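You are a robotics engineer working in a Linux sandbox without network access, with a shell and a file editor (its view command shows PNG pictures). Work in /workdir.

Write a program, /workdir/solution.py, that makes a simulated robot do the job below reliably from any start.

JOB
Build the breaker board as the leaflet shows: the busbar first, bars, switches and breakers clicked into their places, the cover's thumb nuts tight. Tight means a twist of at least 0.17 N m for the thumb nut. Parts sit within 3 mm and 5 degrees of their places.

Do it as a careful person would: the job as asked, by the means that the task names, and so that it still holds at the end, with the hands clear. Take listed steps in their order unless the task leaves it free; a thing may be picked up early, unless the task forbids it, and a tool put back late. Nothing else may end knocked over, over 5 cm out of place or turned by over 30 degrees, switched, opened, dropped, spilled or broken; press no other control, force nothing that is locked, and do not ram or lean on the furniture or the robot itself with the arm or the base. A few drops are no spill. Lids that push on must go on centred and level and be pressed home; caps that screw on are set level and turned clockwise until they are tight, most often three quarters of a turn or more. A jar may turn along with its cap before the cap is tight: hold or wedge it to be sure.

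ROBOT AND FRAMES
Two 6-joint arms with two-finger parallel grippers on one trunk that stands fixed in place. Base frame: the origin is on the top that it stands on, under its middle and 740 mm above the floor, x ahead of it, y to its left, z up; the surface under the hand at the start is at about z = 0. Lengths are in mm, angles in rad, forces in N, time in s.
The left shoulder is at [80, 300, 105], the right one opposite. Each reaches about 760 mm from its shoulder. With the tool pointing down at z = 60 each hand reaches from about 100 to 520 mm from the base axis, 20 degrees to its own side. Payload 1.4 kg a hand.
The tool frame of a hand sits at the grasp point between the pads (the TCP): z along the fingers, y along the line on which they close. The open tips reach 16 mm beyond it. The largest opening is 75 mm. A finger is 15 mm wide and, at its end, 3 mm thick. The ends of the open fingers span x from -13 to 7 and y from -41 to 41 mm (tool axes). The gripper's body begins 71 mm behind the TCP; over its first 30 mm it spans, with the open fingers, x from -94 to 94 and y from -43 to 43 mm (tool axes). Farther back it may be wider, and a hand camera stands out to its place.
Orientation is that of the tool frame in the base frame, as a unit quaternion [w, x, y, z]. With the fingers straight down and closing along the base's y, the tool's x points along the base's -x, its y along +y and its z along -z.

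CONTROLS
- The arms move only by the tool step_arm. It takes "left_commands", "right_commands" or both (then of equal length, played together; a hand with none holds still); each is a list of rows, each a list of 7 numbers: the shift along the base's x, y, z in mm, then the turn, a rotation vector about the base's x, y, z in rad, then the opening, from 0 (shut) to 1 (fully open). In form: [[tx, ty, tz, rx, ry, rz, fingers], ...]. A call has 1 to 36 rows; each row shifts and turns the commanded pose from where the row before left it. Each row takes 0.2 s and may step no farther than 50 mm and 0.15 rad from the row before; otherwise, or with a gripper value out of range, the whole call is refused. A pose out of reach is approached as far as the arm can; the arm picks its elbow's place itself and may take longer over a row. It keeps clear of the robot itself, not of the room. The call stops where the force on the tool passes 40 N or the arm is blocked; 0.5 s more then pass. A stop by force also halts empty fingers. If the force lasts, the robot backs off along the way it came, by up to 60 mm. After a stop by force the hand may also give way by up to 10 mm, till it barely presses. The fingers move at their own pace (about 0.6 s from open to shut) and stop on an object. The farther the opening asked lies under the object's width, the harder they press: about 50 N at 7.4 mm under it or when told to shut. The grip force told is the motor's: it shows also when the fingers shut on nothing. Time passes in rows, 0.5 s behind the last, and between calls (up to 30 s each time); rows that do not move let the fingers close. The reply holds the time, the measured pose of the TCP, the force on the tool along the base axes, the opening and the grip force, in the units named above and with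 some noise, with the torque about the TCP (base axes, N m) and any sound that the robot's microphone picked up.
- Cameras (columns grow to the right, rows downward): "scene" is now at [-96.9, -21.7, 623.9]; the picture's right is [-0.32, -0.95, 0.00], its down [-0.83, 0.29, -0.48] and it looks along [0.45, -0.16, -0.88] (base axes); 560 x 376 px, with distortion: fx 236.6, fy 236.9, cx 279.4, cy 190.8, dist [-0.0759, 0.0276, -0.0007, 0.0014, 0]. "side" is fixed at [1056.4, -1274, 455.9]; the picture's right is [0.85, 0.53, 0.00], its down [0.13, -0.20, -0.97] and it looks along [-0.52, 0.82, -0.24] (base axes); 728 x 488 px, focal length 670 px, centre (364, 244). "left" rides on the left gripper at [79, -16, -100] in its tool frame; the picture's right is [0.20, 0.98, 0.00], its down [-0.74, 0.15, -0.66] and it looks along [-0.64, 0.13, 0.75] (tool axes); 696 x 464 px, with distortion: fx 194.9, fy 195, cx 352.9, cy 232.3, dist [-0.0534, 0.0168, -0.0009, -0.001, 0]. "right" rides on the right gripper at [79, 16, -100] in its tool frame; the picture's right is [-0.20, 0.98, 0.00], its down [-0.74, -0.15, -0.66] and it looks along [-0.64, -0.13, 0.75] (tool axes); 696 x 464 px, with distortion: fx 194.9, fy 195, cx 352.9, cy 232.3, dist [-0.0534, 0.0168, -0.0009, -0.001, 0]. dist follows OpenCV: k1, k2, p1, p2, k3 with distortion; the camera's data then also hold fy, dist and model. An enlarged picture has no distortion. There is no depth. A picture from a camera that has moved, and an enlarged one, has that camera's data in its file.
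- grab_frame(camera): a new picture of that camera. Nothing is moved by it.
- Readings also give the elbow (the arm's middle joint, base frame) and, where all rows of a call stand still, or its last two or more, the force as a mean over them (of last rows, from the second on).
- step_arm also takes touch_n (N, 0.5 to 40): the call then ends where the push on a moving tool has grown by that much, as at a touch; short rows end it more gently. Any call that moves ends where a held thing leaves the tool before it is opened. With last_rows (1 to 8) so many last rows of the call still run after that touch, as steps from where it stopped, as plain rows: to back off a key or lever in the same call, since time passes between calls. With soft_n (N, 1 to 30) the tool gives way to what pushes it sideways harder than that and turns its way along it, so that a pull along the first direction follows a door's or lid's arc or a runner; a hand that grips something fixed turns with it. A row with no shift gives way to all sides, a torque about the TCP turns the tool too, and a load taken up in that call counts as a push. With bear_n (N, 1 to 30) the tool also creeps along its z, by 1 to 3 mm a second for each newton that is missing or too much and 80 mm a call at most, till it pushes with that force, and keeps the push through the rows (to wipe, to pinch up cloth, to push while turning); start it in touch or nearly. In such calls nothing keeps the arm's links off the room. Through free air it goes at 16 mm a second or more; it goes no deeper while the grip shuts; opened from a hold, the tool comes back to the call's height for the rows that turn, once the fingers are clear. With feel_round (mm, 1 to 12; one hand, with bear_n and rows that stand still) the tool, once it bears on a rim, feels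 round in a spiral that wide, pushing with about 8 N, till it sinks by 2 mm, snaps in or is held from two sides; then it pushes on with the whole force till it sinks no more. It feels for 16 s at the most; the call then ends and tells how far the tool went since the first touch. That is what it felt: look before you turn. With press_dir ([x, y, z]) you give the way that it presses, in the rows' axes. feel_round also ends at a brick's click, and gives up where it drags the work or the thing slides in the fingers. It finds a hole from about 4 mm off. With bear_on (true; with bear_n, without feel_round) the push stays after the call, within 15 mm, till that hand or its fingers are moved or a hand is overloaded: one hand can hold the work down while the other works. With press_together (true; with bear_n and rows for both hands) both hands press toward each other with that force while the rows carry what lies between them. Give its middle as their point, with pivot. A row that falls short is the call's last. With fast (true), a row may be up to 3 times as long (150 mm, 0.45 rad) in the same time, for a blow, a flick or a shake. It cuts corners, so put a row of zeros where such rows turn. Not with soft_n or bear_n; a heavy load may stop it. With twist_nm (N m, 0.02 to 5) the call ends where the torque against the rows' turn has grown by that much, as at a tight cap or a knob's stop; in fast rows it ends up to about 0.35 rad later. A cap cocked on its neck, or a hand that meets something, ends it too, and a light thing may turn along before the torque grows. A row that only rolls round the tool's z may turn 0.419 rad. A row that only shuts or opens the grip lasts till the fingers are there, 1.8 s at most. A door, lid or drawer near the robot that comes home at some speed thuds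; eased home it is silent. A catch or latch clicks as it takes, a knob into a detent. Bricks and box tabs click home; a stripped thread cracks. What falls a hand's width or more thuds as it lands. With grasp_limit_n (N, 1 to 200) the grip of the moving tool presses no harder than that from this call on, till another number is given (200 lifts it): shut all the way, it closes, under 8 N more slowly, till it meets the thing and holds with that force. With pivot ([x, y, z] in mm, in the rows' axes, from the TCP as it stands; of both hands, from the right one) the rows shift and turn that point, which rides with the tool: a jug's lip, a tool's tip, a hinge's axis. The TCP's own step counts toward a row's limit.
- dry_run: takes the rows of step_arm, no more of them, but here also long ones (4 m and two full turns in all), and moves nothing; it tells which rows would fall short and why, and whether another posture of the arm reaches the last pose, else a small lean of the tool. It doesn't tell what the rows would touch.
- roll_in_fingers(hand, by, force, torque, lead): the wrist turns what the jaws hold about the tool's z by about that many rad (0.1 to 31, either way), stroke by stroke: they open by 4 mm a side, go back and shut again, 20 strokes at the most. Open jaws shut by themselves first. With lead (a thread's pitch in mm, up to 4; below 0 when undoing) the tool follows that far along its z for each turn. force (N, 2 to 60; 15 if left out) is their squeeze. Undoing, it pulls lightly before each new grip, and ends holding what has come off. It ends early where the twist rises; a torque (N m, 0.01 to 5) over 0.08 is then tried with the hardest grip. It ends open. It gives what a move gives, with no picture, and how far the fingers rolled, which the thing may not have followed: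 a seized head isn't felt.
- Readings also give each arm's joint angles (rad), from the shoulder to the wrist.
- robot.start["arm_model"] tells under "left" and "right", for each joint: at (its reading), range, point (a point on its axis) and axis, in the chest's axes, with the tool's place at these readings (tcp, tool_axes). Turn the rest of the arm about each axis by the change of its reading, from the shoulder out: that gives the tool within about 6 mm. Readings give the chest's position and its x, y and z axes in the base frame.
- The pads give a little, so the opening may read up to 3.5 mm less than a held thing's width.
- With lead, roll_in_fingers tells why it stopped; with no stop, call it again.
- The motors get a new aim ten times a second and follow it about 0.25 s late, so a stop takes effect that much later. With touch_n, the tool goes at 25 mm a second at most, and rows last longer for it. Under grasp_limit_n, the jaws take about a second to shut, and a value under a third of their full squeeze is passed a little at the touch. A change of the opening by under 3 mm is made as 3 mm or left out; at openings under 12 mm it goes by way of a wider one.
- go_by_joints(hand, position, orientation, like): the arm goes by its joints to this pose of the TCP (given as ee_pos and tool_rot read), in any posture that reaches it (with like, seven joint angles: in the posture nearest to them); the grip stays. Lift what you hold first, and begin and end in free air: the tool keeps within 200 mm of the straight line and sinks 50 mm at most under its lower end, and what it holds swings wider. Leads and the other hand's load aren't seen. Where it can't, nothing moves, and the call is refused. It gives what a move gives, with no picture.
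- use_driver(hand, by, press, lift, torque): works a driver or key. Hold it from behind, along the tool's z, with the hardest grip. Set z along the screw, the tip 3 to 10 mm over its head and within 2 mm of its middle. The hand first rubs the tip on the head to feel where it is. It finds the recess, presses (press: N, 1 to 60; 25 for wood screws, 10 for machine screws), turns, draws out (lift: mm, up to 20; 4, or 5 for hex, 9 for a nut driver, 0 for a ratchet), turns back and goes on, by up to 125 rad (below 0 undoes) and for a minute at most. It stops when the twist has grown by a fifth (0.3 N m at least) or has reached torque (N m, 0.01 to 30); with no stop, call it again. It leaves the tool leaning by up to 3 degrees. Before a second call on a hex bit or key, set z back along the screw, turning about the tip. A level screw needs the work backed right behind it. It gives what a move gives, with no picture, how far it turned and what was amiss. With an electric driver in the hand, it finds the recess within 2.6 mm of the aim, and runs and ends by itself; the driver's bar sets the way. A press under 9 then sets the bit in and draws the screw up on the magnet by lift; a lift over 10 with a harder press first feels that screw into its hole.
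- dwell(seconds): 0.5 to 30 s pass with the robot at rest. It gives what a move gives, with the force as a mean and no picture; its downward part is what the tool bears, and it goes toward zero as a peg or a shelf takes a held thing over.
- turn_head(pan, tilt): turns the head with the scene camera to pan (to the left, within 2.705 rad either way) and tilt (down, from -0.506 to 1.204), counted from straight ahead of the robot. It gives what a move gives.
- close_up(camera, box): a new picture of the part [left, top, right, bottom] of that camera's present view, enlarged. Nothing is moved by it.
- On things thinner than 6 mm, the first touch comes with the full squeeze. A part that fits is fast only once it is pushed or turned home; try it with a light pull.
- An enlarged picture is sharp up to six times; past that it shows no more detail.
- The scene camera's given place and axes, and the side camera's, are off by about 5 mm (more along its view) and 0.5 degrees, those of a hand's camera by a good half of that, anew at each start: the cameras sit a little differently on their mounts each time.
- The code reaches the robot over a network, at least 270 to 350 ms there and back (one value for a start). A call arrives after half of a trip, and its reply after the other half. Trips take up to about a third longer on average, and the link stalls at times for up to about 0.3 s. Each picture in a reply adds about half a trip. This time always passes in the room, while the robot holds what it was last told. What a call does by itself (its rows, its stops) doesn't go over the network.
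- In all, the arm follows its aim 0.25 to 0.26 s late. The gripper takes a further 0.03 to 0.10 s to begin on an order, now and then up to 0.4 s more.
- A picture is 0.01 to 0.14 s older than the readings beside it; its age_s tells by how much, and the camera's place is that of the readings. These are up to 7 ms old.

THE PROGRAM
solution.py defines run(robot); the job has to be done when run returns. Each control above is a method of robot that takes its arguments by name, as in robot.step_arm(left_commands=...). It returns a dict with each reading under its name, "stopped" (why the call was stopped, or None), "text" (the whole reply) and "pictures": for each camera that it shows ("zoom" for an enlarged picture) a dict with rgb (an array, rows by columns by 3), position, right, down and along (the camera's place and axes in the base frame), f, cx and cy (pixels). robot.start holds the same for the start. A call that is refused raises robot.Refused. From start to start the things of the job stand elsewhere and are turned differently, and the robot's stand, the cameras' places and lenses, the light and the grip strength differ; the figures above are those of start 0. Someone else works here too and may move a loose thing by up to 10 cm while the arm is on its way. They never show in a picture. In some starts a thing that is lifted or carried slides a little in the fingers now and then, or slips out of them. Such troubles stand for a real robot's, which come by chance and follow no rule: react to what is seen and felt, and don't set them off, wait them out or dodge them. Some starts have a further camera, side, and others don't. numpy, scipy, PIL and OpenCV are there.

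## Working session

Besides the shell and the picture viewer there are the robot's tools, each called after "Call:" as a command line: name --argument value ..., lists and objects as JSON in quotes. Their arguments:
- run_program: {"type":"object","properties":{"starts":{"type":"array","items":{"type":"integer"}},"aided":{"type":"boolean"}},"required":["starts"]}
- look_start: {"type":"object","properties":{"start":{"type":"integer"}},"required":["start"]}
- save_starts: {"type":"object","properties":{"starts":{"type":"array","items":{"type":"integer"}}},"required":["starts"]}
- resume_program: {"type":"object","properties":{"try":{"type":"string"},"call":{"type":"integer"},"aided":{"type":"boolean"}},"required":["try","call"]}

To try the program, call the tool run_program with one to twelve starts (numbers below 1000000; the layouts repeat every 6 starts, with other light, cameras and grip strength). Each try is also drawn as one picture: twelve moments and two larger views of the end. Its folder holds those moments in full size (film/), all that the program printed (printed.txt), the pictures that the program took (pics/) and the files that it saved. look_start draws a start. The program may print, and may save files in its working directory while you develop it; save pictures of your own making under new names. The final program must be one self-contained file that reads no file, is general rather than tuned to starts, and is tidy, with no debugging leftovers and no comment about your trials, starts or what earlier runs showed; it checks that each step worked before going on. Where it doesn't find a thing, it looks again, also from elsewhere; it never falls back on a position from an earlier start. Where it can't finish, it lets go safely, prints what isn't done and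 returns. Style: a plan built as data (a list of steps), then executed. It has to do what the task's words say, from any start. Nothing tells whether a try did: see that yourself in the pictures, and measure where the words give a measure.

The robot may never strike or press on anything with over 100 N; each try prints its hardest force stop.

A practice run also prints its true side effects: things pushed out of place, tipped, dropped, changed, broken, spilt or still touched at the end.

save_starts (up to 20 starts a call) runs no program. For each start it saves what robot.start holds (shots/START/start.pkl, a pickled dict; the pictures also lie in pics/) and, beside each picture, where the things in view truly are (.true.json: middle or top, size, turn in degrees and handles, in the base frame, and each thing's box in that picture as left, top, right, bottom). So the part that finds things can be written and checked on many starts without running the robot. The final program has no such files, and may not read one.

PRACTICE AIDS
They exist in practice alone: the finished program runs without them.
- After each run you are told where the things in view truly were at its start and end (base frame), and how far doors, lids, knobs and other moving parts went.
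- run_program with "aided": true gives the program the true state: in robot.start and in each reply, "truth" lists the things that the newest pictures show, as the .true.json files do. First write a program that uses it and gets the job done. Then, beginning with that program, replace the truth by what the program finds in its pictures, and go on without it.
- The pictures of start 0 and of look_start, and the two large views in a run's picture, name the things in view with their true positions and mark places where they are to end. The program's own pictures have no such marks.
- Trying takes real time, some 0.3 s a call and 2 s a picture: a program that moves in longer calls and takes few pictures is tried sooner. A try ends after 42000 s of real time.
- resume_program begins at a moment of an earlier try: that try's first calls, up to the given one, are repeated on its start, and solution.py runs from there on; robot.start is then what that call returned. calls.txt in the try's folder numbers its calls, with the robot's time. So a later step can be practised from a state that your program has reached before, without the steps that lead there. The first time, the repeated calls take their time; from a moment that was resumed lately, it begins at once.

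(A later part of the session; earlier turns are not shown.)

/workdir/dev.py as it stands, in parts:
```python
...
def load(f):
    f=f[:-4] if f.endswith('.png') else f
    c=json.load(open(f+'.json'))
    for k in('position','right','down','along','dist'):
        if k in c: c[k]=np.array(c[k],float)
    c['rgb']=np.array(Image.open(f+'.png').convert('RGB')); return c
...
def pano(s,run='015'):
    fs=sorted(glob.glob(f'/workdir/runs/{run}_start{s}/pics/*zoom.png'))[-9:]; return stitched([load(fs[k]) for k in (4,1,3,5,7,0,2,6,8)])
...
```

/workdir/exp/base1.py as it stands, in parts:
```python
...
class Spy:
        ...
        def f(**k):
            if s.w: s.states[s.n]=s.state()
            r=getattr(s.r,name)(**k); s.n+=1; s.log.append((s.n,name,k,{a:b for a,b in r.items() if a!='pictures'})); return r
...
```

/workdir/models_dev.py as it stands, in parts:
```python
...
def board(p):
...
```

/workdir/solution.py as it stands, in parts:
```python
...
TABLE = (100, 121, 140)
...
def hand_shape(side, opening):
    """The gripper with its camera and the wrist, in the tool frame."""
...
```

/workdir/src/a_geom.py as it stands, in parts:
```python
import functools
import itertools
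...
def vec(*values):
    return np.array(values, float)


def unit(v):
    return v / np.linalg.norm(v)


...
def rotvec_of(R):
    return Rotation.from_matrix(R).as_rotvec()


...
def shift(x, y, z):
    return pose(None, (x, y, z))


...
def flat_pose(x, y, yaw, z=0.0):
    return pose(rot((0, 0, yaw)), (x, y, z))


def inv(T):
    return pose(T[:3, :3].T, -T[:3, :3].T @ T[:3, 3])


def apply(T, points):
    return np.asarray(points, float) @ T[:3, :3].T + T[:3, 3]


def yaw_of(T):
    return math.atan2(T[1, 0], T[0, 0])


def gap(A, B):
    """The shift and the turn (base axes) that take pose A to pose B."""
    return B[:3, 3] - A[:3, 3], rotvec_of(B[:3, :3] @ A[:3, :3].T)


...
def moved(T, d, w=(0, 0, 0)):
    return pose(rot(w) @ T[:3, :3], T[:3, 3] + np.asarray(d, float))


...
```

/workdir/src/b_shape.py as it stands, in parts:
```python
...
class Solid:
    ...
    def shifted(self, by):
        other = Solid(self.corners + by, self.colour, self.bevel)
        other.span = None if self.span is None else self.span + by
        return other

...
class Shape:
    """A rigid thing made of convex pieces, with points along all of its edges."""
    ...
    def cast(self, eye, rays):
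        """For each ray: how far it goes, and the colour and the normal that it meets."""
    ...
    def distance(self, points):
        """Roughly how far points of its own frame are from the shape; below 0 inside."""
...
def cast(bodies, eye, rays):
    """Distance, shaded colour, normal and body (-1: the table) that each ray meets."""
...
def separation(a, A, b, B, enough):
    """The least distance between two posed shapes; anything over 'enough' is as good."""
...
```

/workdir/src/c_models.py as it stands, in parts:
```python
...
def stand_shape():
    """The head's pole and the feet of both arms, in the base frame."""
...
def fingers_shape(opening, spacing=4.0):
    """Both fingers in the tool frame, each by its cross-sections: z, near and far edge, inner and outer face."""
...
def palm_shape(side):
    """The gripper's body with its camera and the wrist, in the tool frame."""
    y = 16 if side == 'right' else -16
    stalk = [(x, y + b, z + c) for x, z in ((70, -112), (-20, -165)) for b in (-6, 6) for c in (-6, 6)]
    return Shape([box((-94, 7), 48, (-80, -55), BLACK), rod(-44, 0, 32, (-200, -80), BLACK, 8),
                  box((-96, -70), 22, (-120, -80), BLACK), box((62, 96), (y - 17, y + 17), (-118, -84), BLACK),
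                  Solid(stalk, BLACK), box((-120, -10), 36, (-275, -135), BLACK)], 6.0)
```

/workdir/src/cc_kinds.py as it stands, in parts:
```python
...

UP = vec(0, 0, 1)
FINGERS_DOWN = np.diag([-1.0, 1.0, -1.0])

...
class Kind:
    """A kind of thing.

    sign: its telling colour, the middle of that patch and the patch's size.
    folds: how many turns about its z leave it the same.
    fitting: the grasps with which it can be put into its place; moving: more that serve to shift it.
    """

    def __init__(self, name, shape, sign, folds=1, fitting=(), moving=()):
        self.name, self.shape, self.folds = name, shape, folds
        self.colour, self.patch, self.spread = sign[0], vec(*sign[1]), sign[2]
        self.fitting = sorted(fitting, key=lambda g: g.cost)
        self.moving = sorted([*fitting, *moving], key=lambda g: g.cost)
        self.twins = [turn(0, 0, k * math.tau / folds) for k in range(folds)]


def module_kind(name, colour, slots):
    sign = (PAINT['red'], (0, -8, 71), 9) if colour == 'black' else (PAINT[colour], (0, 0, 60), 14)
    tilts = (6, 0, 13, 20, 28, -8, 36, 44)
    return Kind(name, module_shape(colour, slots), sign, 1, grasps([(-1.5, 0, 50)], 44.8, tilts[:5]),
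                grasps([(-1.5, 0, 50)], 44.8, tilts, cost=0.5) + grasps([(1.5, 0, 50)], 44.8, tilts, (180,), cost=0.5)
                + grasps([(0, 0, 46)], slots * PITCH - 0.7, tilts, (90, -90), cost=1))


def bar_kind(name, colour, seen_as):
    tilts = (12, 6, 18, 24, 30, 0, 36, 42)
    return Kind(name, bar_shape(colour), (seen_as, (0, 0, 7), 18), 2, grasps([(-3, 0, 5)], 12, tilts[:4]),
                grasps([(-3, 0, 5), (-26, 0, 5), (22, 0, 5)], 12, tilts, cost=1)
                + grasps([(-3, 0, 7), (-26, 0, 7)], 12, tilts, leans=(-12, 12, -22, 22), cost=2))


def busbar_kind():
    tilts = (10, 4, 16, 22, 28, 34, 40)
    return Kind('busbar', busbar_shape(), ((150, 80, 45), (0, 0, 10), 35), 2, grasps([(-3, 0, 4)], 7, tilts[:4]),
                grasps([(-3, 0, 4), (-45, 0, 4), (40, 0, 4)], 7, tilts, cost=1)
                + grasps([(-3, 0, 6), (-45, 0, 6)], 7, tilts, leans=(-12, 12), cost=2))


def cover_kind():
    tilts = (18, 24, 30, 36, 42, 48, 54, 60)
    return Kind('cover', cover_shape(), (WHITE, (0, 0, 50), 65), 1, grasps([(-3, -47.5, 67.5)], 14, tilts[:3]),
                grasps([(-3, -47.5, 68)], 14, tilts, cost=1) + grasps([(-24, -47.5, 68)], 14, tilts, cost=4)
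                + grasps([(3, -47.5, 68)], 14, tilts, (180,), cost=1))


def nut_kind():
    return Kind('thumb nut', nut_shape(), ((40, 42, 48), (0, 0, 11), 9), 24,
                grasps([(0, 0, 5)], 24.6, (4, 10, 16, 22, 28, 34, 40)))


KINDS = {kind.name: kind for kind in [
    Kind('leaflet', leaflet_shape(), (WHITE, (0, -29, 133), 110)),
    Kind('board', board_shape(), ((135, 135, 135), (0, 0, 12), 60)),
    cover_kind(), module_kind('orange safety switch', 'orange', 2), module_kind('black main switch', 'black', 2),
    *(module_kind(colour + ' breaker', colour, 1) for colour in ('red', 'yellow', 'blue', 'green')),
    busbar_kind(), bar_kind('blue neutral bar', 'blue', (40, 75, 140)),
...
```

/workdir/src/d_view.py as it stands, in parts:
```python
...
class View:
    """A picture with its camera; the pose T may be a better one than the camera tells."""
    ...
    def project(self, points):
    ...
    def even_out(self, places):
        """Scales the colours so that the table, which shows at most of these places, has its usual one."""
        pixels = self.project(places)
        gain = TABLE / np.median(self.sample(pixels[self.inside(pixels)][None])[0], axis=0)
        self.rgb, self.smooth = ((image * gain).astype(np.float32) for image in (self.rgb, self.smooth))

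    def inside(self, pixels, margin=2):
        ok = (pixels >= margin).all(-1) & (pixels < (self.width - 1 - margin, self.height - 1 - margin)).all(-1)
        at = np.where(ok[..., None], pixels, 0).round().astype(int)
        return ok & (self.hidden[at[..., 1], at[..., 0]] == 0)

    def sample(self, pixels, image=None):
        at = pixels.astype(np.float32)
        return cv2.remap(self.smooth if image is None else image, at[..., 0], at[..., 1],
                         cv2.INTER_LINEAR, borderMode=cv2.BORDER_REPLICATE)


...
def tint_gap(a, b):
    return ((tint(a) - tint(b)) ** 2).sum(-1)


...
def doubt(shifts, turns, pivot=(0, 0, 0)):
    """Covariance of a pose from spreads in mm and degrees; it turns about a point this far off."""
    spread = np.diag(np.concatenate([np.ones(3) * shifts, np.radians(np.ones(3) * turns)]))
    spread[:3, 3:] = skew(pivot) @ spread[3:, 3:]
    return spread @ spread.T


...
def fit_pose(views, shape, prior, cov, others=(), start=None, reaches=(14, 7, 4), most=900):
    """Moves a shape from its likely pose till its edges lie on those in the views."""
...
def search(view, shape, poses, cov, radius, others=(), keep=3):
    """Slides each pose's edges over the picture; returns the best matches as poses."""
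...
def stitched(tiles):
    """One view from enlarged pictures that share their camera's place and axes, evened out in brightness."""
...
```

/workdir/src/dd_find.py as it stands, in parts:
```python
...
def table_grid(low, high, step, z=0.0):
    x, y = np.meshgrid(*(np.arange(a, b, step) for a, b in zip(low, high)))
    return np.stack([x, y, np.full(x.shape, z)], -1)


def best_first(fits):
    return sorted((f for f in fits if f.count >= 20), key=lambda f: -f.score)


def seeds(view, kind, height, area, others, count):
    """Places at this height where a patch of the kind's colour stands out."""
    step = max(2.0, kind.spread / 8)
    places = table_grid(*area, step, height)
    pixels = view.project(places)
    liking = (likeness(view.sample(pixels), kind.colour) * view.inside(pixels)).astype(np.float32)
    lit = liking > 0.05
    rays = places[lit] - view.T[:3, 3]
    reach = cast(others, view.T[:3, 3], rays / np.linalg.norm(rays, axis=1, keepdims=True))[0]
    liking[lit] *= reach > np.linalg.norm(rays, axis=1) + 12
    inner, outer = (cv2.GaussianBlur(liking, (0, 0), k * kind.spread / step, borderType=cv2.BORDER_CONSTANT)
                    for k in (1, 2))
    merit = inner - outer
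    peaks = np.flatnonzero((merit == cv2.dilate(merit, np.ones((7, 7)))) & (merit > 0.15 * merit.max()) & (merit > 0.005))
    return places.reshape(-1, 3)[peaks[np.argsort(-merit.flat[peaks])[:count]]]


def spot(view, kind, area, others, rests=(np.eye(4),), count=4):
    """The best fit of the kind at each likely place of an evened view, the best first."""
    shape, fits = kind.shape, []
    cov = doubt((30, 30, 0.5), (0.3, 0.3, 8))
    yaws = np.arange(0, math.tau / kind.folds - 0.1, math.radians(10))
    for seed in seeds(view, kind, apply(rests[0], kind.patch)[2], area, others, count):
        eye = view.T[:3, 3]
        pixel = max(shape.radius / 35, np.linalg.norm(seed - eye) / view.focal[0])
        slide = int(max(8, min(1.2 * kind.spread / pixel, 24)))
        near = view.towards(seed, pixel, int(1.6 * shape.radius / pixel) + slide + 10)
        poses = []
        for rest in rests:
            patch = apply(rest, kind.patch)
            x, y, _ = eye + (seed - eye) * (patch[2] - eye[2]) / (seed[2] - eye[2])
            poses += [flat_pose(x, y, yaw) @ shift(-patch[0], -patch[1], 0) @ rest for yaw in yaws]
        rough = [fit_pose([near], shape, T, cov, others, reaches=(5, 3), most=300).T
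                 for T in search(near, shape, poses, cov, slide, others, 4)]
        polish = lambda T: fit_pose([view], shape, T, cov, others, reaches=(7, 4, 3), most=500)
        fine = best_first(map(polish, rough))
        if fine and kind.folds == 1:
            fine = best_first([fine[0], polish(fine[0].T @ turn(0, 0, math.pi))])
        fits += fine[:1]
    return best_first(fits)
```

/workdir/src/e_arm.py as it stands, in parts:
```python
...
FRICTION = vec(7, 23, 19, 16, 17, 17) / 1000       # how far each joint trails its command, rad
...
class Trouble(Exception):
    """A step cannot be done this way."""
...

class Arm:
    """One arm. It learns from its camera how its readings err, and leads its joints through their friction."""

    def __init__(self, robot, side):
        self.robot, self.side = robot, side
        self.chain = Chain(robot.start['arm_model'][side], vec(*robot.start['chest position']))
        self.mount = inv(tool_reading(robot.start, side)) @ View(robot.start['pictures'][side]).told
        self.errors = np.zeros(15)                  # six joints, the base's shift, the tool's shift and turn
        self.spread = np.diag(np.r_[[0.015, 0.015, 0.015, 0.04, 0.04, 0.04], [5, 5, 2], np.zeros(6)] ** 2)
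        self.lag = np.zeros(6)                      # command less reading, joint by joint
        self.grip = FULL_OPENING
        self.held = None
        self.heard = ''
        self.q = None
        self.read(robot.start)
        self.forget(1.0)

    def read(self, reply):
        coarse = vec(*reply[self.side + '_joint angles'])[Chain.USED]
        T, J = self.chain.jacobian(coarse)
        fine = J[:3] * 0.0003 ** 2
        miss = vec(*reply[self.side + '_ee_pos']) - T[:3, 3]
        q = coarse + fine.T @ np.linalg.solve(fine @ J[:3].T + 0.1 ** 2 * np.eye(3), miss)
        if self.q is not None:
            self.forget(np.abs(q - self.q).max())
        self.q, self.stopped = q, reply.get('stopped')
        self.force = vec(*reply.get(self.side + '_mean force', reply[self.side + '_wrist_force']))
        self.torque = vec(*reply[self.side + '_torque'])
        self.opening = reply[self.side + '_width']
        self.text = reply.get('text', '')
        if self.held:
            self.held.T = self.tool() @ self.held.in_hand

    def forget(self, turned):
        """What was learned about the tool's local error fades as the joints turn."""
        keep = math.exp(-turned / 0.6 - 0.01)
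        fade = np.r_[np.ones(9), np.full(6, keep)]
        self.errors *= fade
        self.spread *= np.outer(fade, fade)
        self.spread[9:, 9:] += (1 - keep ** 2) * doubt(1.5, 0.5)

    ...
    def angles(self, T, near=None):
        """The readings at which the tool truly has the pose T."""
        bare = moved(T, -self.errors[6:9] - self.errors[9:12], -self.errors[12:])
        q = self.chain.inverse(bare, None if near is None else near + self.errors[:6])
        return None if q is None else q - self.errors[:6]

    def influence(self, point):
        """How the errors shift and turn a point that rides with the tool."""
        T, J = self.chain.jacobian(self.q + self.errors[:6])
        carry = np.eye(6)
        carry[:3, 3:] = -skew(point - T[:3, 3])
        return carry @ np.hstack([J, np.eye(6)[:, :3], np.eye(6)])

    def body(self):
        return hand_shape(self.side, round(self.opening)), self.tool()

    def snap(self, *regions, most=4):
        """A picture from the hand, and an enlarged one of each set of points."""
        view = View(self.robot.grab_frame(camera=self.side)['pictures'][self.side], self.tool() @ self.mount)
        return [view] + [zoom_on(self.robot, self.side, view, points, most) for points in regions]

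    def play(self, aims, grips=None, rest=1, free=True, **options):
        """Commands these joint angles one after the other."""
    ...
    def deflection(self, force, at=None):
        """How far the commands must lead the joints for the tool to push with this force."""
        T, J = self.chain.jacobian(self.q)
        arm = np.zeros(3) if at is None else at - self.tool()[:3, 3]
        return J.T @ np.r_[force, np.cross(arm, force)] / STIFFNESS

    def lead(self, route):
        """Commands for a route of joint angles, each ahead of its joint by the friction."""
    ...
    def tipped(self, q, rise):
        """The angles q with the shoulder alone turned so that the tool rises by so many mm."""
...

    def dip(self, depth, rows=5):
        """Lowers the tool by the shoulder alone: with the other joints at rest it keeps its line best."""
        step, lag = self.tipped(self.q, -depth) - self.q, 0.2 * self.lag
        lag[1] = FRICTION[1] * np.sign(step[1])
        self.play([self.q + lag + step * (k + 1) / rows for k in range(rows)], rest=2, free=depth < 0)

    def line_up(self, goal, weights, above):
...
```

```bash
cd /workdir && python3 - <<'E'
s=open('src/e_arm.py').read()
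s=s.replace("UP = vec(0, 0, 1)\n","")
s=s.replace('''class Arm:
''','''def panorama(robot, camera, T=None):
    """All that a camera sees, put together from nine enlarged pictures."""
    frame = View(robot.grab_frame(camera=camera)['pictures'][camera])
    tiles = []
    for i, j in sorted(itertools.product(range(3), repeat=2), key=lambda ij: abs(ij[0] - 1) + abs(ij[1] - 1)):
        part = (0.32 * vec(i, j, i, j) + (0, 0, 0.36, 0.36)) * ([frame.width, frame.height] * 2)
        tiles.append(robot.close_up(camera=camera, box=[float(v) for v in part.round(1)])['pictures']['zoom'])
    view = stitched(tiles)
    if T is not None:
        view.T = T @ inv(frame.told) @ view.told
    return view


class Arm:
''')
s=s.replace("[5, 5, 2], np.zeros(6)]","[8, 8, 2], np.zeros(6)]")
s=s.replace('''        self.forget(1.0)

''','''        self.forget(1.0)
        self.home = self.q.copy()

''')
s=s.replace('''    def body(self):
        return hand_shape(self.side, round(self.opening)), self.tool()
''','''    def bodies(self):
        T = self.tool()
        return [(fingers_shape(round(self.opening)), T), (palm_shape(self.side), T)]

    def room(self, T, near=None):
        """How far from their limits the joints are at a pose of the tool; below 0 where it is out of reach."""
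        return self.chain.room(self.angles(T, near))

    def inward(self, T):
        return unit((self.chain.points[0] - T[:3, 3]) * (1, 1, 0))

    def lifted(self, T, height):
        """The pose so much higher; at the edge of its reach the hand comes inward as well."""
        poses = [moved(T, height * (UP + share * self.inward(T))) for share in (0, 0.5, 1, 1.5)]
        return next((P for P in poses if self.room(P) > 0.02), poses[-1])
''')
s=s.replace('''        bare = moved(T, -self.errors[6:9] - self.errors[9:12], -self.errors[12:])
''','''        bare = moved(T, -self.errors[6:9] - self.errors[9:12], -self.errors[12:])
''')
s=s.replace('''    def dip(self, depth, rows=5):
        """Lowers the tool by the shoulder alone: with the other joints at rest it keeps its line best."""
        step, lag = self.tipped(self.q, -depth) - self.q, 0.2 * self.lag
        lag[1] = FRICTION[1] * np.sign(step[1])
        self.play([self.q + lag + step * (k + 1) / rows for k in range(rows)], rest=2, free=depth < 0)
''','''    def dip(self, depth, push=4.0):
        """Lowers the tool by the shoulder alone, which keeps its line best, till it is down or is pushed back."""
        goal = self.tool()[2, 3] - depth
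        for _ in range(4):
            step, lag = self.tipped(self.q, goal - self.tool()[2, 3]) - self.q, 0.2 * self.lag
            lag[1] = max(FRICTION[1], self.lag[1] * np.sign(step[1])) * np.sign(step[1])
            rows = int(self.tool()[2, 3] - goal) // 2 + 1
            self.play([self.q + lag + step * (k + 1) / rows for k in range(rows)], rest=2, free=False)
            if self.tool()[2, 3] < goal + 1 or self.force[2] > push or self.stopped:
                break

    def press(self, force, at=None):
        self.play([self.q + self.deflection(-force * UP, at)], rest=2, free=False)

    def relax(self):
        self.play([self.q], rest=2)
''')
s=s.replace("        self.text = reply.get('text', '')\n","")
open('src/e_arm.py','w').write(s)
s=open('src/dd_find.py').read()
s=s.replace('''def seeds(''','''def presence(view, shape, T, others):
    """The share of a body's visible surface that looks more like it than like the table; None if it is hidden."""
    eye = view.T[:3, 3]
    points = apply(T, shape.middle + 0.85 * (shape.skin - shape.middle))[::len(shape.skin) // 300 + 1]
    rays = (points - eye) / np.linalg.norm(points - eye, axis=1, keepdims=True)
    _, colour, _, owner = cast([(shape, T), *others], eye, rays)
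    pixels = view.project(points)
    seen = (owner == 0) & view.inside(pixels)
    if seen.mean() < 0.3:
        return None
    found = view.sample(pixels[seen][None])[0]
    misfit = lambda c: tint_gap(found, c) + 0.15 * np.log((found.mean(-1) + 25) / (c.mean(-1) + 25)) ** 2
    return float((misfit(colour[seen]) < misfit(vec(*TABLE))).mean())


def seeds(''')
s=s.replace('''        fits += fine[:1]
''','''        for fit in fine[:1]:
            fit.score *= min(1.0, (presence(view, shape, fit.T, others) or 0) / 0.6)
            fits.append(fit)
''')
open('src/dd_find.py','w').write(s)
E
cat > src/f_world.py <<'E'


# ---------------------------------------------------------------- what stands where

WORK_AREA = ((-50, -650), (900, 350))
TABLE_SAMPLES = table_grid((100, -500), (600, 200), 10).reshape(-1, 3)
HEAD_POSES = [(-0.3, 1.05), (-0.7, 0.95), (0.2, 1.1)]
MAP_CELL = 10


class Thing:
    """A rigid thing, where it is thought to be, and how surely."""

    def __init__(self, kind, T, shifts, turns):
        self.kind, self.shape = kind, kind.shape
        self.in_hand = None
        self.rest_at(T, shifts, turns)

    def rest_at(self, T, shifts, turns):
        """It rests at this pose, give or take so many mm and degrees along the table."""
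        self.T, self.cov = T, doubt((shifts, shifts, min(shifts, 0.3)), (min(turns, 0.2), min(turns, 0.2), turns))

    def corners(self, margin=0.0):
        spans = zip(self.shape.low - margin, self.shape.high + margin)
        return apply(self.T, list(itertools.product(*spans)))


def levelled(T):
    return flat_pose(*T[:2, 3], yaw_of(T))


class World:
    """The things on the table and the two arms."""

    def __init__(self, robot, wanted):
        self.robot = robot
        self.arms = [Arm(robot, side) for side in ('right', 'left')]
        self.arms[0].home[0] -= 1.1 * self.arms[0].chain.axes[0][2]
        self.stand = stand_shape()
        self.wanted = collections.Counter(wanted)   # the loose things by kind
        self.board, self.fixed, self.loose = None, [], []
        self.elbow_room = None

    def bodies(self, *leave_out):
        return [(self.stand, np.eye(4))] + [(t.shape, t.T) for t in self.fixed + self.loose if t not in leave_out]

    def hiding(self, *things):
        """All that may stand between a camera and these things."""
        return self.bodies(*things) + [body for arm in self.arms for body in arm.bodies()]

    def missing(self):
        return self.wanted - collections.Counter(t.kind.name for t in self.loose)

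    def build_in(self, thing, place, merge):
        """A part has reached its place on the board; a merged one becomes part of the board's shape."""
        self.loose.remove(thing)
        self.wanted[thing.kind.name] -= 1
        if merge:
            self.board.shape = Shape(self.board.shape.solids + [s.shifted(place) for s in thing.shape.solids], 3.0)
        else:
            thing.rest_at(self.board.T @ shift(*place), 0.5, 0.3)
            self.fixed.append(thing)

    # ---- looking over the table

    def head_view(self, pan, tilt):
        self.robot.turn_head(pan=pan, tilt=tilt)
        view = panorama(self.robot, 'scene')
        view.even_out(TABLE_SAMPLES)
        return view

    def find_fixed(self, view):
        """The leaflet and the board. The board's pose as the head sees it defines the frame of all else."""
        for name in ('leaflet', 'board'):
            if not any(t.kind.name == name for t in self.fixed):
                fits = spot(view, KINDS[name], WORK_AREA, self.hiding())
                log('find', name, [round(f.score, 2) for f in fits])  #DBG
                if fits and fits[0].score > 0.25:
                    self.fixed.append(Thing(KINDS[name], levelled(fits[0].T), 0.02, 0.01))
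        self.board = next((t for t in self.fixed if t.kind.name == 'board'), None)

    def find_loose(self, view):
        for name, kind in KINDS.items():
            while self.missing()[name]:
                fits = spot(view, kind, WORK_AREA, self.hiding())
                log('find', name, [(round(f.score, 2), f.T[:2, 3].round().tolist(), round(np.degrees(yaw_of(f.T)))) for f in fits[:3]])  #DBG
                if not fits or fits[0].score < kind.least:
                    break
                self.loose.append(Thing(kind, levelled(fits[0].T), 4, 1.5))

    def map_table(self, view):
        """Notes how far each place is from the table's edges and from things that are no part of the job."""
        places = table_grid(*WORK_AREA, MAP_CELL)
        rays = places.reshape(-1, 3) - view.T[:3, 3]
        owner = cast(self.bodies(), view.T[:3, 3], rays / np.linalg.norm(rays, axis=1, keepdims=True))[3]
        known = cv2.dilate((owner >= 0).reshape(places.shape[:2]).astype(np.uint8), np.ones((3, 3)))
        pixels = view.project(places)
        bare = (tint_gap(view.sample(pixels), vec(*TABLE)) < 0.13 ** 2) & view.inside(pixels)
        free = np.pad(cv2.medianBlur((bare | known).astype(np.uint8), 3), 1)
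        self.elbow_room = MAP_CELL * cv2.distanceTransform(free, cv2.DIST_L2, 3)[1:-1, 1:-1]

    def survey(self):
        """With both arms out of the way, finds everything anew; what stays missing is sought from elsewhere."""
        for arm in self.arms:
            self.park(arm)
        self.loose = []
        for head in HEAD_POSES:
            view = self.head_view(*head)
            self.find_fixed(view)
            self.find_loose(view)
            if self.elbow_room is None:
                self.map_table(view)
            if self.board and not self.missing():
                return

    # ---- measuring with the hands' cameras

    def find_mount(self, arm):
        """Measures where the hand's camera sits, by the open fingers in its picture."""
        fingers, T = fingers_shape(arm.opening, 1.0), arm.tool()
        views = arm.snap(apply(T, [(0, -40, 20), (0, 40, 20), (0, 0, -35)]), most=3.5)
        cov = doubt(3.5, 0.05) + doubt(0, 0.25, views[0].T[:3, 3] - T[:3, 3])
        starts = [T] + search(views[0], fingers, [T], cov, 16)
        rough = [fit_pose(views[:1], fingers, T, cov, start=S, reaches=(12, 8, 5, 3)) for S in starts]
        fit = best_first(fit_pose(views[1:], fingers, T, cov, start=f.T, reaches=(8, 5, 3)) for f in rough)[0]
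        if fit.score > 0.3:
            arm.mount = inv(fit.T) @ views[0].T
        log('mount', arm.side, round(fit.score, 2), arm.mount[:3, 3])  #DBG
        return fit.score > 0.3

    def match(self, views, thing, cov, guesses=()):
        """Fits a thing near its expected pose; where that is unsure, several matches are weighed."""
        others, eye = self.hiding(thing), views[0].T[:3, 3]
        far = np.linalg.norm(apply(thing.T, thing.shape.middle) - eye)
        blur = math.sqrt(np.trace(cov[:3, :3])) * views[0].focal[0] / far
        starts = [thing.T, *guesses]
        if blur > 3:
            starts += search(views[0], thing.shape, starts, cov, min(40, int(2.5 * blur)), others)
        reaches = (10, 6, 3) if blur > 3 else (5, 3)
        fits = best_first(fit_pose(views[:1], thing.shape, thing.T, cov, others, S, reaches, 500) for S in starts)
        if fits and len(views) > 1:
            fits = best_first([fit_pose(views, thing.shape, thing.T, cov, others, fits[0].T, (7, 4, 3))])
        log('   match', thing.kind.name, [(round(f.score, 2), f.count) for f in fits[:1]], fits and d6(thing.T, fits[0].T))  #DBG
        return fits[0] if fits and fits[0].score > 0.2 else None

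    def sight(self, arm, views, thing):
        """Finds a resting thing in the hand's pictures, and corrects both its pose and the arm's errors."""
        H = arm.influence(thing.T[:3, 3])
        prior = H @ arm.spread @ H.T + thing.cov
        fit = self.match(views, thing, prior)
        if fit is None:
            return None
        loose, sharp = np.linalg.inv(prior), np.linalg.inv(fit.cov)
        temper = np.linalg.inv(np.eye(6) + (sharp - loose) @ doubt(0.12, 0.08))
        after = np.linalg.inv(loose + temper @ (sharp - loose))
        offset = after @ temper @ sharp @ np.concatenate(gap(thing.T, fit.T))
        if offset @ loose @ offset > 60 and thing in self.loose:
            log('   surprise', round(offset @ loose @ offset))  #DBG
            return None
        gain = arm.spread @ H.T @ loose
        arm.errors -= gain @ offset
        arm.spread -= gain @ (prior - after) @ gain.T
        own = thing.cov @ loose @ offset
        thing.T = moved(thing.T, own[:3], own[3:])
        if arm.held:
            arm.held.T = arm.tool() @ arm.held.in_hand
        for view in views:
            view.T = arm.tool() @ arm.mount
        return fit

    def sight_held(self, arm, views, slip, guesses=()):
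        """Measures how the held thing sits between the fingers; it may have slid by about 2 * slip mm."""
        thing, T = arm.held, arm.tool()
        axes = np.kron(np.eye(2), T[:3, :3])
        pivot = T[:3, :3].T @ (apply(T, (0, 0, 10)) - thing.T[:3, 3])
        cov = axes @ doubt((2 * slip, 0.7, 2 * slip), (1.0, 3 * slip, 1.0), pivot) @ axes.T
        fit = self.match(views, thing, cov, guesses)
        if fit:
            thing.T, thing.in_hand = fit.T, inv(T) @ fit.T
        return fit
E
cat > src/g_plan.py <<'E'


# ---------------------------------------------------------------- finding grasps, free places and ways

APPROACH = 45.0
JAW_PLAY = 16.0


def nearness(shape, T, bodies, enough):
    """The distance from a posed shape to the bodies and to the table, up to 'enough'."""
    for other, at in bodies:
        enough = separation(shape, T, other, at, enough)
    return enough


def height_of(shape, T):
    return apply(T, shape.skin)[:, 2].min()


def shortfall(value, least, ample):
    """A cost that grows from 0 to 4 as a margin shrinks from ample to the least that will do."""
    return math.inf if value < least else 4 * max(0.0, (ample - value) / (ample - least))


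def pick_cost(world, arm, thing, T, grasp):
    """How awkward it is to take the thing, or to leave it, at the pose T with this grasp."""
    tool = T @ grasp.T
    q = arm.angles(tool)
    cost = shortfall(arm.chain.room(q), 0.03, 0.15)
    if cost == math.inf:
        return cost
    back = tool @ shift(0, 0, -APPROACH)
    cost += shortfall(min(arm.room(back, q), arm.room(arm.lifted(tool, 25), q)), 0.02, 0.06)
    if cost == math.inf:
        return cost
    others, palm = world.bodies(thing), palm_shape(arm.side)
    fingers = fingers_shape(round(grasp.width + JAW_PLAY))
    for at in (tool, back):
        cost += shortfall(nearness(fingers, at, others, 8), 2.5, 8)
        cost += shortfall(nearness(palm, at, others + [(thing.shape, T)], min(20, height_of(palm, at))), 6, 20)
    return cost


def seat_cost(world, arm, thing, tool, width, rise):
    """How awkward it is to work at this pose of the tool, and to come down to it from so far above."""
    q, above = arm.angles(tool), moved(tool, rise * UP)
    cost = shortfall(arm.chain.room(q), 0.06, 0.25)
    if cost < math.inf:
        cost += shortfall(arm.room(above, q), 0.02, 0.1)
    if cost < math.inf:
        others = world.bodies(thing)
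        cost += shortfall(nearness(palm_shape(arm.side), tool, others, 18), 6, 18)
        cost += shortfall(nearness(fingers_shape(round(width + 8)), tool, others, 0.5), 0, 0.5)
    return cost


Option = collections.namedtuple('Option', 'cost arm grasp start end')


def cheapest(options):
    return min((o for o in options if o.cost < math.inf), key=lambda o: o.cost, default=None)


def fittings(world, thing, seat, rise):
    """The arms and grasps with which a thing can be put into its place, the best first."""
    found = []
    for arm, grasp in itertools.product(world.arms, thing.kind.fitting):
        ends = [seat @ twin for twin in thing.kind.twins]
        found.append(cheapest(Option(grasp.cost + seat_cost(world, arm, thing, end @ grasp.T, grasp.width, rise),
                                     arm, grasp, None, end) for end in ends))
    return sorted(filter(None, found), key=lambda o: o.cost)


def taking(world, thing, T, option):
    """The option with the best of the thing's like poses at T to start from."""
    return cheapest(option._replace(cost=option.cost + pick_cost(world, option.arm, thing, T @ twin, option.grasp),
                                    start=T @ twin) for twin in thing.kind.twins)


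def direct_move(world, thing, options):
    best = None
    for option in options:
        if best is None or option.cost < best.cost:
            best = cheapest(filter(None, [best, taking(world, thing, thing.T, option)]))
    return best


def free_places(world, thing, near):
    """Points of the table with room for the thing, by their distance from a point."""
    places = table_grid(*WORK_AREA, MAP_CELL)[::3, ::3]
    size = np.linalg.norm(thing.shape.high[:2])
    places = places[world.elbow_room[::3, ::3] > size + 10]
    room = np.min([shape.distance(apply(inv(T), places + 8 * UP)) for shape, T in world.bodies(thing)], axis=0)
    places = places[room > thing.shape.high[:2].min() + 30]
    return places[np.argsort(np.linalg.norm(places - near, axis=1))]


def setting_down(world, thing, holds, then=None):
    """The best hold and free place to put a thing down; 'then' is the option by which it is to be taken again."""
    best, tried = None, 0
    shoulder = (then or holds[0]).arm.chain.points[0]
    for place in free_places(world, thing, thing.T[:3, 3] * (1, 1, 0)):
        out = place - shoulder
        if not 190 < np.linalg.norm(out[:2]) < 480:
            continue
        for swing in (0, -0.5, 0.5, -1.0, 1.0, -1.5, 1.5):
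            end = flat_pose(*place[:2], math.atan2(out[1], out[0]) + swing)
            cost = shortfall(nearness(thing.shape, end, world.bodies(thing), 40), 18, 40) + tried / 10
            if cost < math.inf and then:
                cost += 2 * pick_cost(world, then.arm, thing, end, then.grasp)
            for hold in holds:
                if cost + hold.cost < (best.cost if best else math.inf):
                    total = cost + hold.cost + pick_cost(world, hold.arm, thing, end, hold.grasp)
                    best = cheapest(filter(None, [best, hold._replace(cost=total, end=end)]))
        tried += 1
        if best and best.cost < holds[0].cost + tried / 10:
            break
    return best


def shifting_move(world, thing, then):
    """A move that brings the thing to where the option 'then' can take it."""
    holds = []
    for grasp in thing.kind.moving:
        if len(holds) >= 6 and grasp.cost > holds[5].cost:
            break
        holds += filter(None, [taking(world, thing, thing.T, Option(grasp.cost, arm, grasp, None, None))
                               for arm in world.arms])
        holds.sort(key=lambda o: o.cost)
    return setting_down(world, thing, holds[:6], then) if holds else None


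def clearance(world, arm, q, enough=30.0):
    """How near the hand at the angles q, and its load, come to anything."""
    T = arm.tool(q)
    moving = [(fingers_shape(round(arm.grip if arm.held is None else arm.opening)), T), (palm_shape(arm.side), T)]
    if arm.held:
        moving.append((arm.held.shape, T @ arm.held.in_hand))
    others = world.bodies(arm.held) + [body for a in world.arms if a is not arm for body in a.bodies()]
    for shape, at in moving:
        enough = nearness(shape, at, others, min(enough, height_of(shape, at)))
    return enough


def way_up(arm, q, height):
    """The joint angles on the way straight up to a height; the tool leans outward where it must."""
    T = arm.tool(q)
    route, lean = [q], 0.0
    count = math.ceil((height - T[2, 3]) / 20)
    for k in range(count):
        while True:
            goal = moved(T, UP * (height - T[2, 3]) * (k + 1) / count, np.cross(UP, arm.inward(T)) * lean)
            q = arm.angles(goal, route[-1])
            if arm.chain.room(q) > 0.02:
                break
            lean += 0.035
            if lean > 1.0:
                return None
        route.append(q)
    return route


def way_to(world, arm, end):
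    """Up, across and down to the joint angles 'end', along the lowest way that keeps clear of everything."""
    margins = [min(22, clearance(world, arm, q)) for q in (arm.q, end)]
    lowest, ways = min(arm.tool()[2, 3], arm.tool(end)[2, 3]), []
    for height in (0, 70, 95, 120, 145, 170, 200, 230, 260, 300):
        if 0 < height < lowest + 8:
            continue
        up, down = way_up(arm, arm.q, height), way_up(arm, end, height)
        if not (up and down):
            continue
        count = int(np.abs((down[-1] - up[-1]) / (0.05, 0.05, 0.07, 0.1, 0.1, 0.1)).max()) + 1
        across = list(np.linspace(up[-1], down[-1], count + 1))
        needs = [(q, min(22, margins[0] + 3 * k, margins[1] + 3 * (count - k))) for k, q in enumerate(across)]
        needs += [(q, margin - 2) for route, margin in zip((up, down), margins) for q in route[1:-1]]
        spare = min(clearance(world, arm, q, need + 1) - need for q, need in needs)
        ways.append((spare, up[1:-1] + across + down[-2::-1]))
        if spare > -1:
            break
    spare, route = max(ways, key=lambda way: way[0], default=(-math.inf, None))
    log('   travel', arm.side, arm.tool(end)[:3, 3].round(), 'height', height, 'spare', round(spare, 1), 'margins', np.round(margins))  #DBG
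    if spare < -12:
        raise Trouble('there is no free way')
    return route


def travel(world, arm, end):
    if arm.chain.room(end) < 0:
        raise Trouble('it is out of reach')
    arm.play(arm.lead(way_to(world, arm, end)))
    if arm.stopped or np.abs(arm.q - end).max() > 0.06:
        raise Trouble('the arm was stopped on its way')
E
sed -i 's/^import functools/import collections\nimport functools/' src/a_geom.py
python3 - <<'E'
s=open('/workdir/src/cc_kinds.py').read()
s=s.replace("self.colour, self.patch, self.spread = sign[0], vec(*sign[1]), sign[2]","self.colour, self.patch, self.spread, self.least = sign[0], vec(*sign[1]), sign[2], sign[3]")
s=s.replace("sign: its telling colour, the middle of that patch and the patch's size.","sign: its telling colour, the middle and the size of that patch, and the least score of a true match.")
s=s.replace("(0, -8, 71), 9)","(0, -8, 71), 9, 0.45)").replace("(0, 0, 60), 14)","(0, 0, 60), 14, 0.45)").replace("(0, 0, 7), 18)","(0, 0, 7), 18, 0.12)").replace("(0, 0, 10), 35)","(0, 0, 10), 35, 0.2)").replace("(0, 0, 50), 65)","(0, 0, 50), 65, 0.35)").replace("(0, 0, 11), 9)","(0, 0, 11), 9, 0.42)").replace("133), 110)","133), 110, 0.25)").replace("(0, 0, 12), 60)","(0, 0, 12), 60, 0.25)")
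open('/workdir/src/cc_kinds.py','w').write(s)
s=open('/workdir/src/f_world.py').read()
s=s.replace("fits[0].score > 0.25:","fits[0].score > KINDS[name].least:")
s=s.replace('''        """With both arms out of the way, finds everything anew; what stays missing is sought from elsewhere."""
        for arm in self.arms:
            self.park(arm)
''','''        """Finds everything anew; what stays missing is sought with the head turned elsewhere."""
''')
open('/workdir/src/f_world.py','w').write(s)
E
cat >> dev.py <<'E'
def log(*a): print(*a)
def d6(A,B):
    D=inv(A)@B; return np.r_[D[:3,3],np.degrees(rotvec_of(D[:3,:3]))].round(1)
for f in('e_arm','f_world','g_plan'): exec(open(f'/workdir/src/{f}.py').read())
class Fake:
    def __init__(s,n): s.start=pickle.load(open(f'/workdir/shots/{n}/start.pkl','rb'))
E
cat > t.py <<'E'
exec(open('dev.py').read())
import time,sys
STEPS=[('busbar',(0,-36.4,4),40),('blue neutral bar',(-48,64,18),30),('green earth bar',(48,64,18),30),('black main switch',(-72,0,25.5),35),('orange safety switch',(-36,0,25.5),35),('red breaker',(-9,0,25.5),35),('yellow breaker',(9,0,25.5),35),('yellow breaker',(27,0,25.5),35),('blue breaker',(45,0,25.5),35),('blue breaker',(63,0,25.5),35),('green breaker',(81,0,25.5),35),('cover',(0,0,12.2),100),('thumb nut',(-102,-62,76.2),30),('thumb nut',(102,62,76.2),30)]
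def desc(o):
    if o is None: return 'NONE'
    G=o.grasp.T; tip=apply(G,(0,0,16)).round(); return f'{o.arm.side[0]} cost {o.cost:.1f} tip {tip} tilt {np.degrees(np.arccos(-G[2,2])):.0f} lean {np.degrees(o.grasp.lean):.0f} w {o.grasp.width:.0f}'
for s in map(int,sys.argv[1:]):
    w=World(Fake(s),[n for n,_,_ in STEPS]); F=pickle.load(open(f'found{s}.pkl','rb'))
    for n,T in F: (w.fixed if n in('leaflet','board') else w.loose).append(Thing(KINDS[n],levelled(T),4,1))
    w.board=w.fixed[1]; v=pano(s); v.even_out(TABLE_SAMPLES); w.map_table(v); cv2.imwrite(f'pics/map{s}.png',cv2.resize(w.elbow_room.clip(0,255).astype(np.uint8),None,fx=4,fy=4,interpolation=0)[::-1])
    print('start',s)
    for n,p,rise in STEPS:
        t0=time.time(); t=[t for t in w.loose if t.kind.name==n][0]; opts=fittings(w,t,w.board.T@shift(*p),rise)
        if not opts: print(n,'no fitting'); w.build_in(t,p,'bar' not in n and n not in('cover','thumb nut')); continue
        d=direct_move(w,t,opts); line=f' {n[:8]} {t.T[:2,3].round()} fit {opts[0].cost:.1f}: '+desc(d)
        if d is None or d.cost>opts[0].cost+5:
            m=shifting_move(w,t,opts[0]); line+=' | shift '+desc(m)+(f' to {m.end[:2,3]} {np.degrees(yaw_of(m.end)):.0f}' if m else '')
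        if 'shift' in line or d.cost>2: print(line,f'{time.time()-t0:.0f}s',flush=True)
        w.build_in(t,p,'bar' not in n and n not in('cover','thumb nut'))
E
cp t.py test_plan.py; (OMP_NUM_THREADS=1 timeout 550 python3 t.py 12 13 14 > o1.txt 2>&1 &  OMP_NUM_THREADS=1 timeout 550 python3 t.py 15 16 17 > o2.txt 2>&1; wait); cat o1.txt o2.txt
```

```text
start 12
 blue neu [ 478. -331.] fit 0.0: r cost 3.7 tip [-3.  0.  5.] tilt 12 lean 0 w 12 0s
 green ea [ 578. -414.] fit 0.0: r cost 6.0 tip [-3.  0.  5.] tilt 18 lean 0 w 12 | shift r cost 4.1 tip [-26.   0.   5.] tilt 12 lean 0 w 12 to [ 520. -410.] -13 1s
black main switch no fitting
 orange s [ 204. -235.] fit 3.9: r cost 3.9 tip [-2.  0. 50.] tilt 0 lean 0 w 45 0s
 red brea [210. -52.] fit 2.3: r cost 2.3 tip [-2.  0. 50.] tilt 6 lean 0 w 45 0s
 yellow b [115.  47.] fit 1.1: NONE | shift l cost 0.1 tip [-2.  0. 50.] tilt 6 lean 0 w 45 to [130.  40.] 21 0s
 blue bre [ 117. -104.] fit 0.0: NONE | shift l cost 0.0 tip [-2.  0. 50.] tilt 6 lean 0 w 45 to [ 130. -110.] 12 0s
 blue bre [211. 197.] fit 0.0: NONE | shift l cost 1.7 tip [-2.  0. 50.] tilt 6 lean 0 w 45 to [220. 100.] 40 1s
 green br [325.  52.] fit 0.0: r cost 2.7 tip [-2.  0. 50.] tilt 0 lean 0 w 45 0s
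cover no fitting
 thumb nu [ 354. -279.] fit 3.0: r cost 6.0 tip [0. 0. 5.] tilt 28 lean 0 w 25 2s
start 13
 red brea [ 39. -82.] fit 0.0: NONE | shift r cost 1.3 tip [ 0.  0. 46.] tilt 6 lean 0 w 17 to [  70. -110.] 87 0s
 yellow b [ 62. 117.] fit 0.0: NONE | shift r cost 1.2 tip [ 0.  0. 46.] tilt 6 lean 0 w 17 to [ 40. 130.] 93 1s
 green br [188. 128.] fit 0.0: NONE | shift l cost 0.1 tip [-2.  0. 50.] tilt 6 lean 0 w 45 to [190. 100.] 43 0s
 cover [ 641. -338.] fit 1.5: r cost 3.0 tip [ -3. -48.  68.] tilt 30 lean 0 w 14 0s
 thumb nu [ 322. -320.] fit 0.0: r cost 4.5 tip [0. 0. 5.] tilt 22 lean 0 w 25 2s
 thumb nu [ 269. -267.] fit 2.2: r cost 4.5 tip [0. 0. 5.] tilt 22 lean 0 w 25 2s
start 14
 red brea [114.  25.] fit 0.0: NONE | shift l cost 0.9 tip [-2.  0. 50.] tilt 6 lean 0 w 45 to [190. 100.] 43 0s
 yellow b [378.  45.] fit 0.0: NONE | shift l cost 0.4 tip [-2.  0. 50.] tilt 6 lean 0 w 45 to [280.  40.] 57 0s
 yellow b [62. 94.] fit 0.0: NONE | shift l cost 0.4 tip [-2.  0. 50.] tilt 6 lean 0 w 45 to [100. 100.] 27 0s
 blue bre [280. 201.] fit 1.8: NONE | shift l cost 0.0 tip [-2.  0. 50.] tilt 6 lean 0 w 45 to [250. 130.] 38 0s
 green br [357. 112.] fit 1.8: NONE | shift l cost 0.0 tip [-2.  0. 50.] tilt 6 lean 0 w 45 to [340.  70.] 53 0s
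 cover [ 672. -310.] fit 3.3: NONE | shift r cost 7.1 tip [ -3. -48.  68.] tilt 42 lean 0 w 14 to [ 520. -410.] 15 0s
 thumb nu [ 294. -239.] fit 4.5: r cost 4.5 tip [0. 0. 5.] tilt 22 lean 0 w 25 2s
start 15
 black ma [349. 146.] fit 0.0: l cost 3.5 tip [-2.  0. 50.] tilt 20 lean 0 w 45 0s
 orange s [177. -99.] fit 0.0: l cost 5.6 tip [-1.  0. 50.] tilt 28 lean 0 w 45 | shift l cost 0.0 tip [-2.  0. 50.] tilt 6 lean 0 w 45 to [ 190. -110.] -2 0s
 red brea [134.  17.] fit 0.0: NONE | shift l cost 0.8 tip [-2.  0. 50.] tilt 6 lean 0 w 45 to [160. -20.] 13 0s
 yellow b [397.  67.] fit 0.0: NONE | shift l cost 1.4 tip [-2.  0. 50.] tilt 6 lean 0 w 45 to [310.  40.] -4 1s
 yellow b [ 86. -83.] fit 0.0: r cost 7.2 tip [-2.  0. 50.] tilt 0 lean 0 w 45 | shift r cost 0.5 tip [ 2.  0. 50.] tilt 6 lean 0 w 45 to [100. -80.] -6 0s
 blue bre [121. 122.] fit 0.2: NONE | shift l cost 0.2 tip [-2.  0. 50.] tilt 6 lean 0 w 45 to [100. 100.] -2 0s
 green br [202.  93.] fit 1.8: NONE | shift l cost 0.0 tip [-2.  0. 50.] tilt 6 lean 0 w 45 to [190. 100.] 43 0s
 cover [ 686. -301.] fit 3.0: NONE | shift r cost 12.0 tip [-24. -48.  68.] tilt 42 lean 0 w 14 to [ 520. -410.] 15 1s
 thumb nu [ 257. -197.] fit 3.0: r cost 6.7 tip [0. 0. 5.] tilt 28 lean 0 w 25 2s
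start 16
 blue neu [ 486. -310.] fit 0.0: r cost 4.4 tip [-3.  0.  5.] tilt 12 lean 0 w 12 0s
 green ea [ 554. -382.] fit 0.0: NONE | shift r cost 8.6 tip [-3.  0.  7.] tilt 17 lean 12 w 12 to [ 520. -410.] -13 2s
 black ma [298.  99.] fit 0.0: l cost 3.5 tip [-2.  0. 50.] tilt 20 lean 0 w 45 0s
 red brea [116.  23.] fit 0.0: NONE | shift r cost 1.5 tip [ 2.  0. 50.] tilt 6 lean 0 w 45 to [190. -80.] -27 0s
 yellow b [341.  28.] fit 0.0: NONE | shift l cost 0.3 tip [-2.  0. 50.] tilt 6 lean 0 w 45 to [310.  40.] -32 0s
 blue bre [  96. -105.] fit 0.0: r cost 8.7 tip [-2.  0. 50.] tilt 0 lean 0 w 45 | shift l cost 0.0 tip [-2.  0. 50.] tilt 6 lean 0 w 45 to [ 100. -110.] 21 0s
 green br [211. 143.] fit 1.8: NONE | shift l cost 0.0 tip [-2.  0. 50.] tilt 6 lean 0 w 45 to [220. 130.] 41 0s
 cover [ 659. -312.] fit 3.8: NONE | shift r cost 5.6 tip [ -3. -48.  68.] tilt 36 lean 0 w 14 to [ 520. -410.] 15 0s
 thumb nu [ 291. -222.] fit 0.0: r cost 4.5 tip [0. 0. 5.] tilt 22 lean 0 w 25 2s
 thumb nu [270. -72.] fit 3.0: r cost 9.2 tip [0. 0. 5.] tilt 40 lean 0 w 25 | shift r cost 6.6 tip [0. 0. 5.] tilt 4 lean 0 w 25 to [220. -50.] 57 5s
start 17
 blue neu [ 500. -365.] fit 0.0: r cost 2.5 tip [-3.  0.  5.] tilt 18 lean 0 w 12 0s
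 green ea [ 594. -462.] fit 0.0: NONE | shift r cost 9.1 tip [-26.   0.   7.] tilt 17 lean 12 w 12 to [ 490. -470.] -22 2s
 black ma [386.  97.] fit 0.0: l cost 3.5 tip [-2.  0. 50.] tilt 20 lean 0 w 45 0s
 red brea [129.   7.] fit 0.0: NONE | shift l cost 1.2 tip [-2.  0. 50.] tilt 6 lean 0 w 45 to [ 100. -110.] 21 0s
 yellow b [45. 92.] fit 0.0: NONE | shift l cost 1.8 tip [ 2.  0. 50.] tilt 6 lean 0 w 45 to [ 40. 130.] 121 1s
 blue bre [131.  99.] fit 0.3: NONE | shift l cost 0.0 tip [-2.  0. 50.] tilt 6 lean 0 w 45 to [130. 100.] 23 0s
 green br [241. 141.] fit 1.8: NONE | shift l cost 0.0 tip [-2.  0. 50.] tilt 6 lean 0 w 45 to [250. 130.] 66 0s
 cover [ 671. -374.] fit 3.0: NONE | shift r cost 5.5 tip [ -3. -48.  68.] tilt 36 lean 0 w 14 to [ 520. -410.] 15 0s
 thumb nu [ 297. -245.] fit 3.0: r cost 4.5 tip [0. 0. 5.] tilt 22 lean 0 w 25 2s
```

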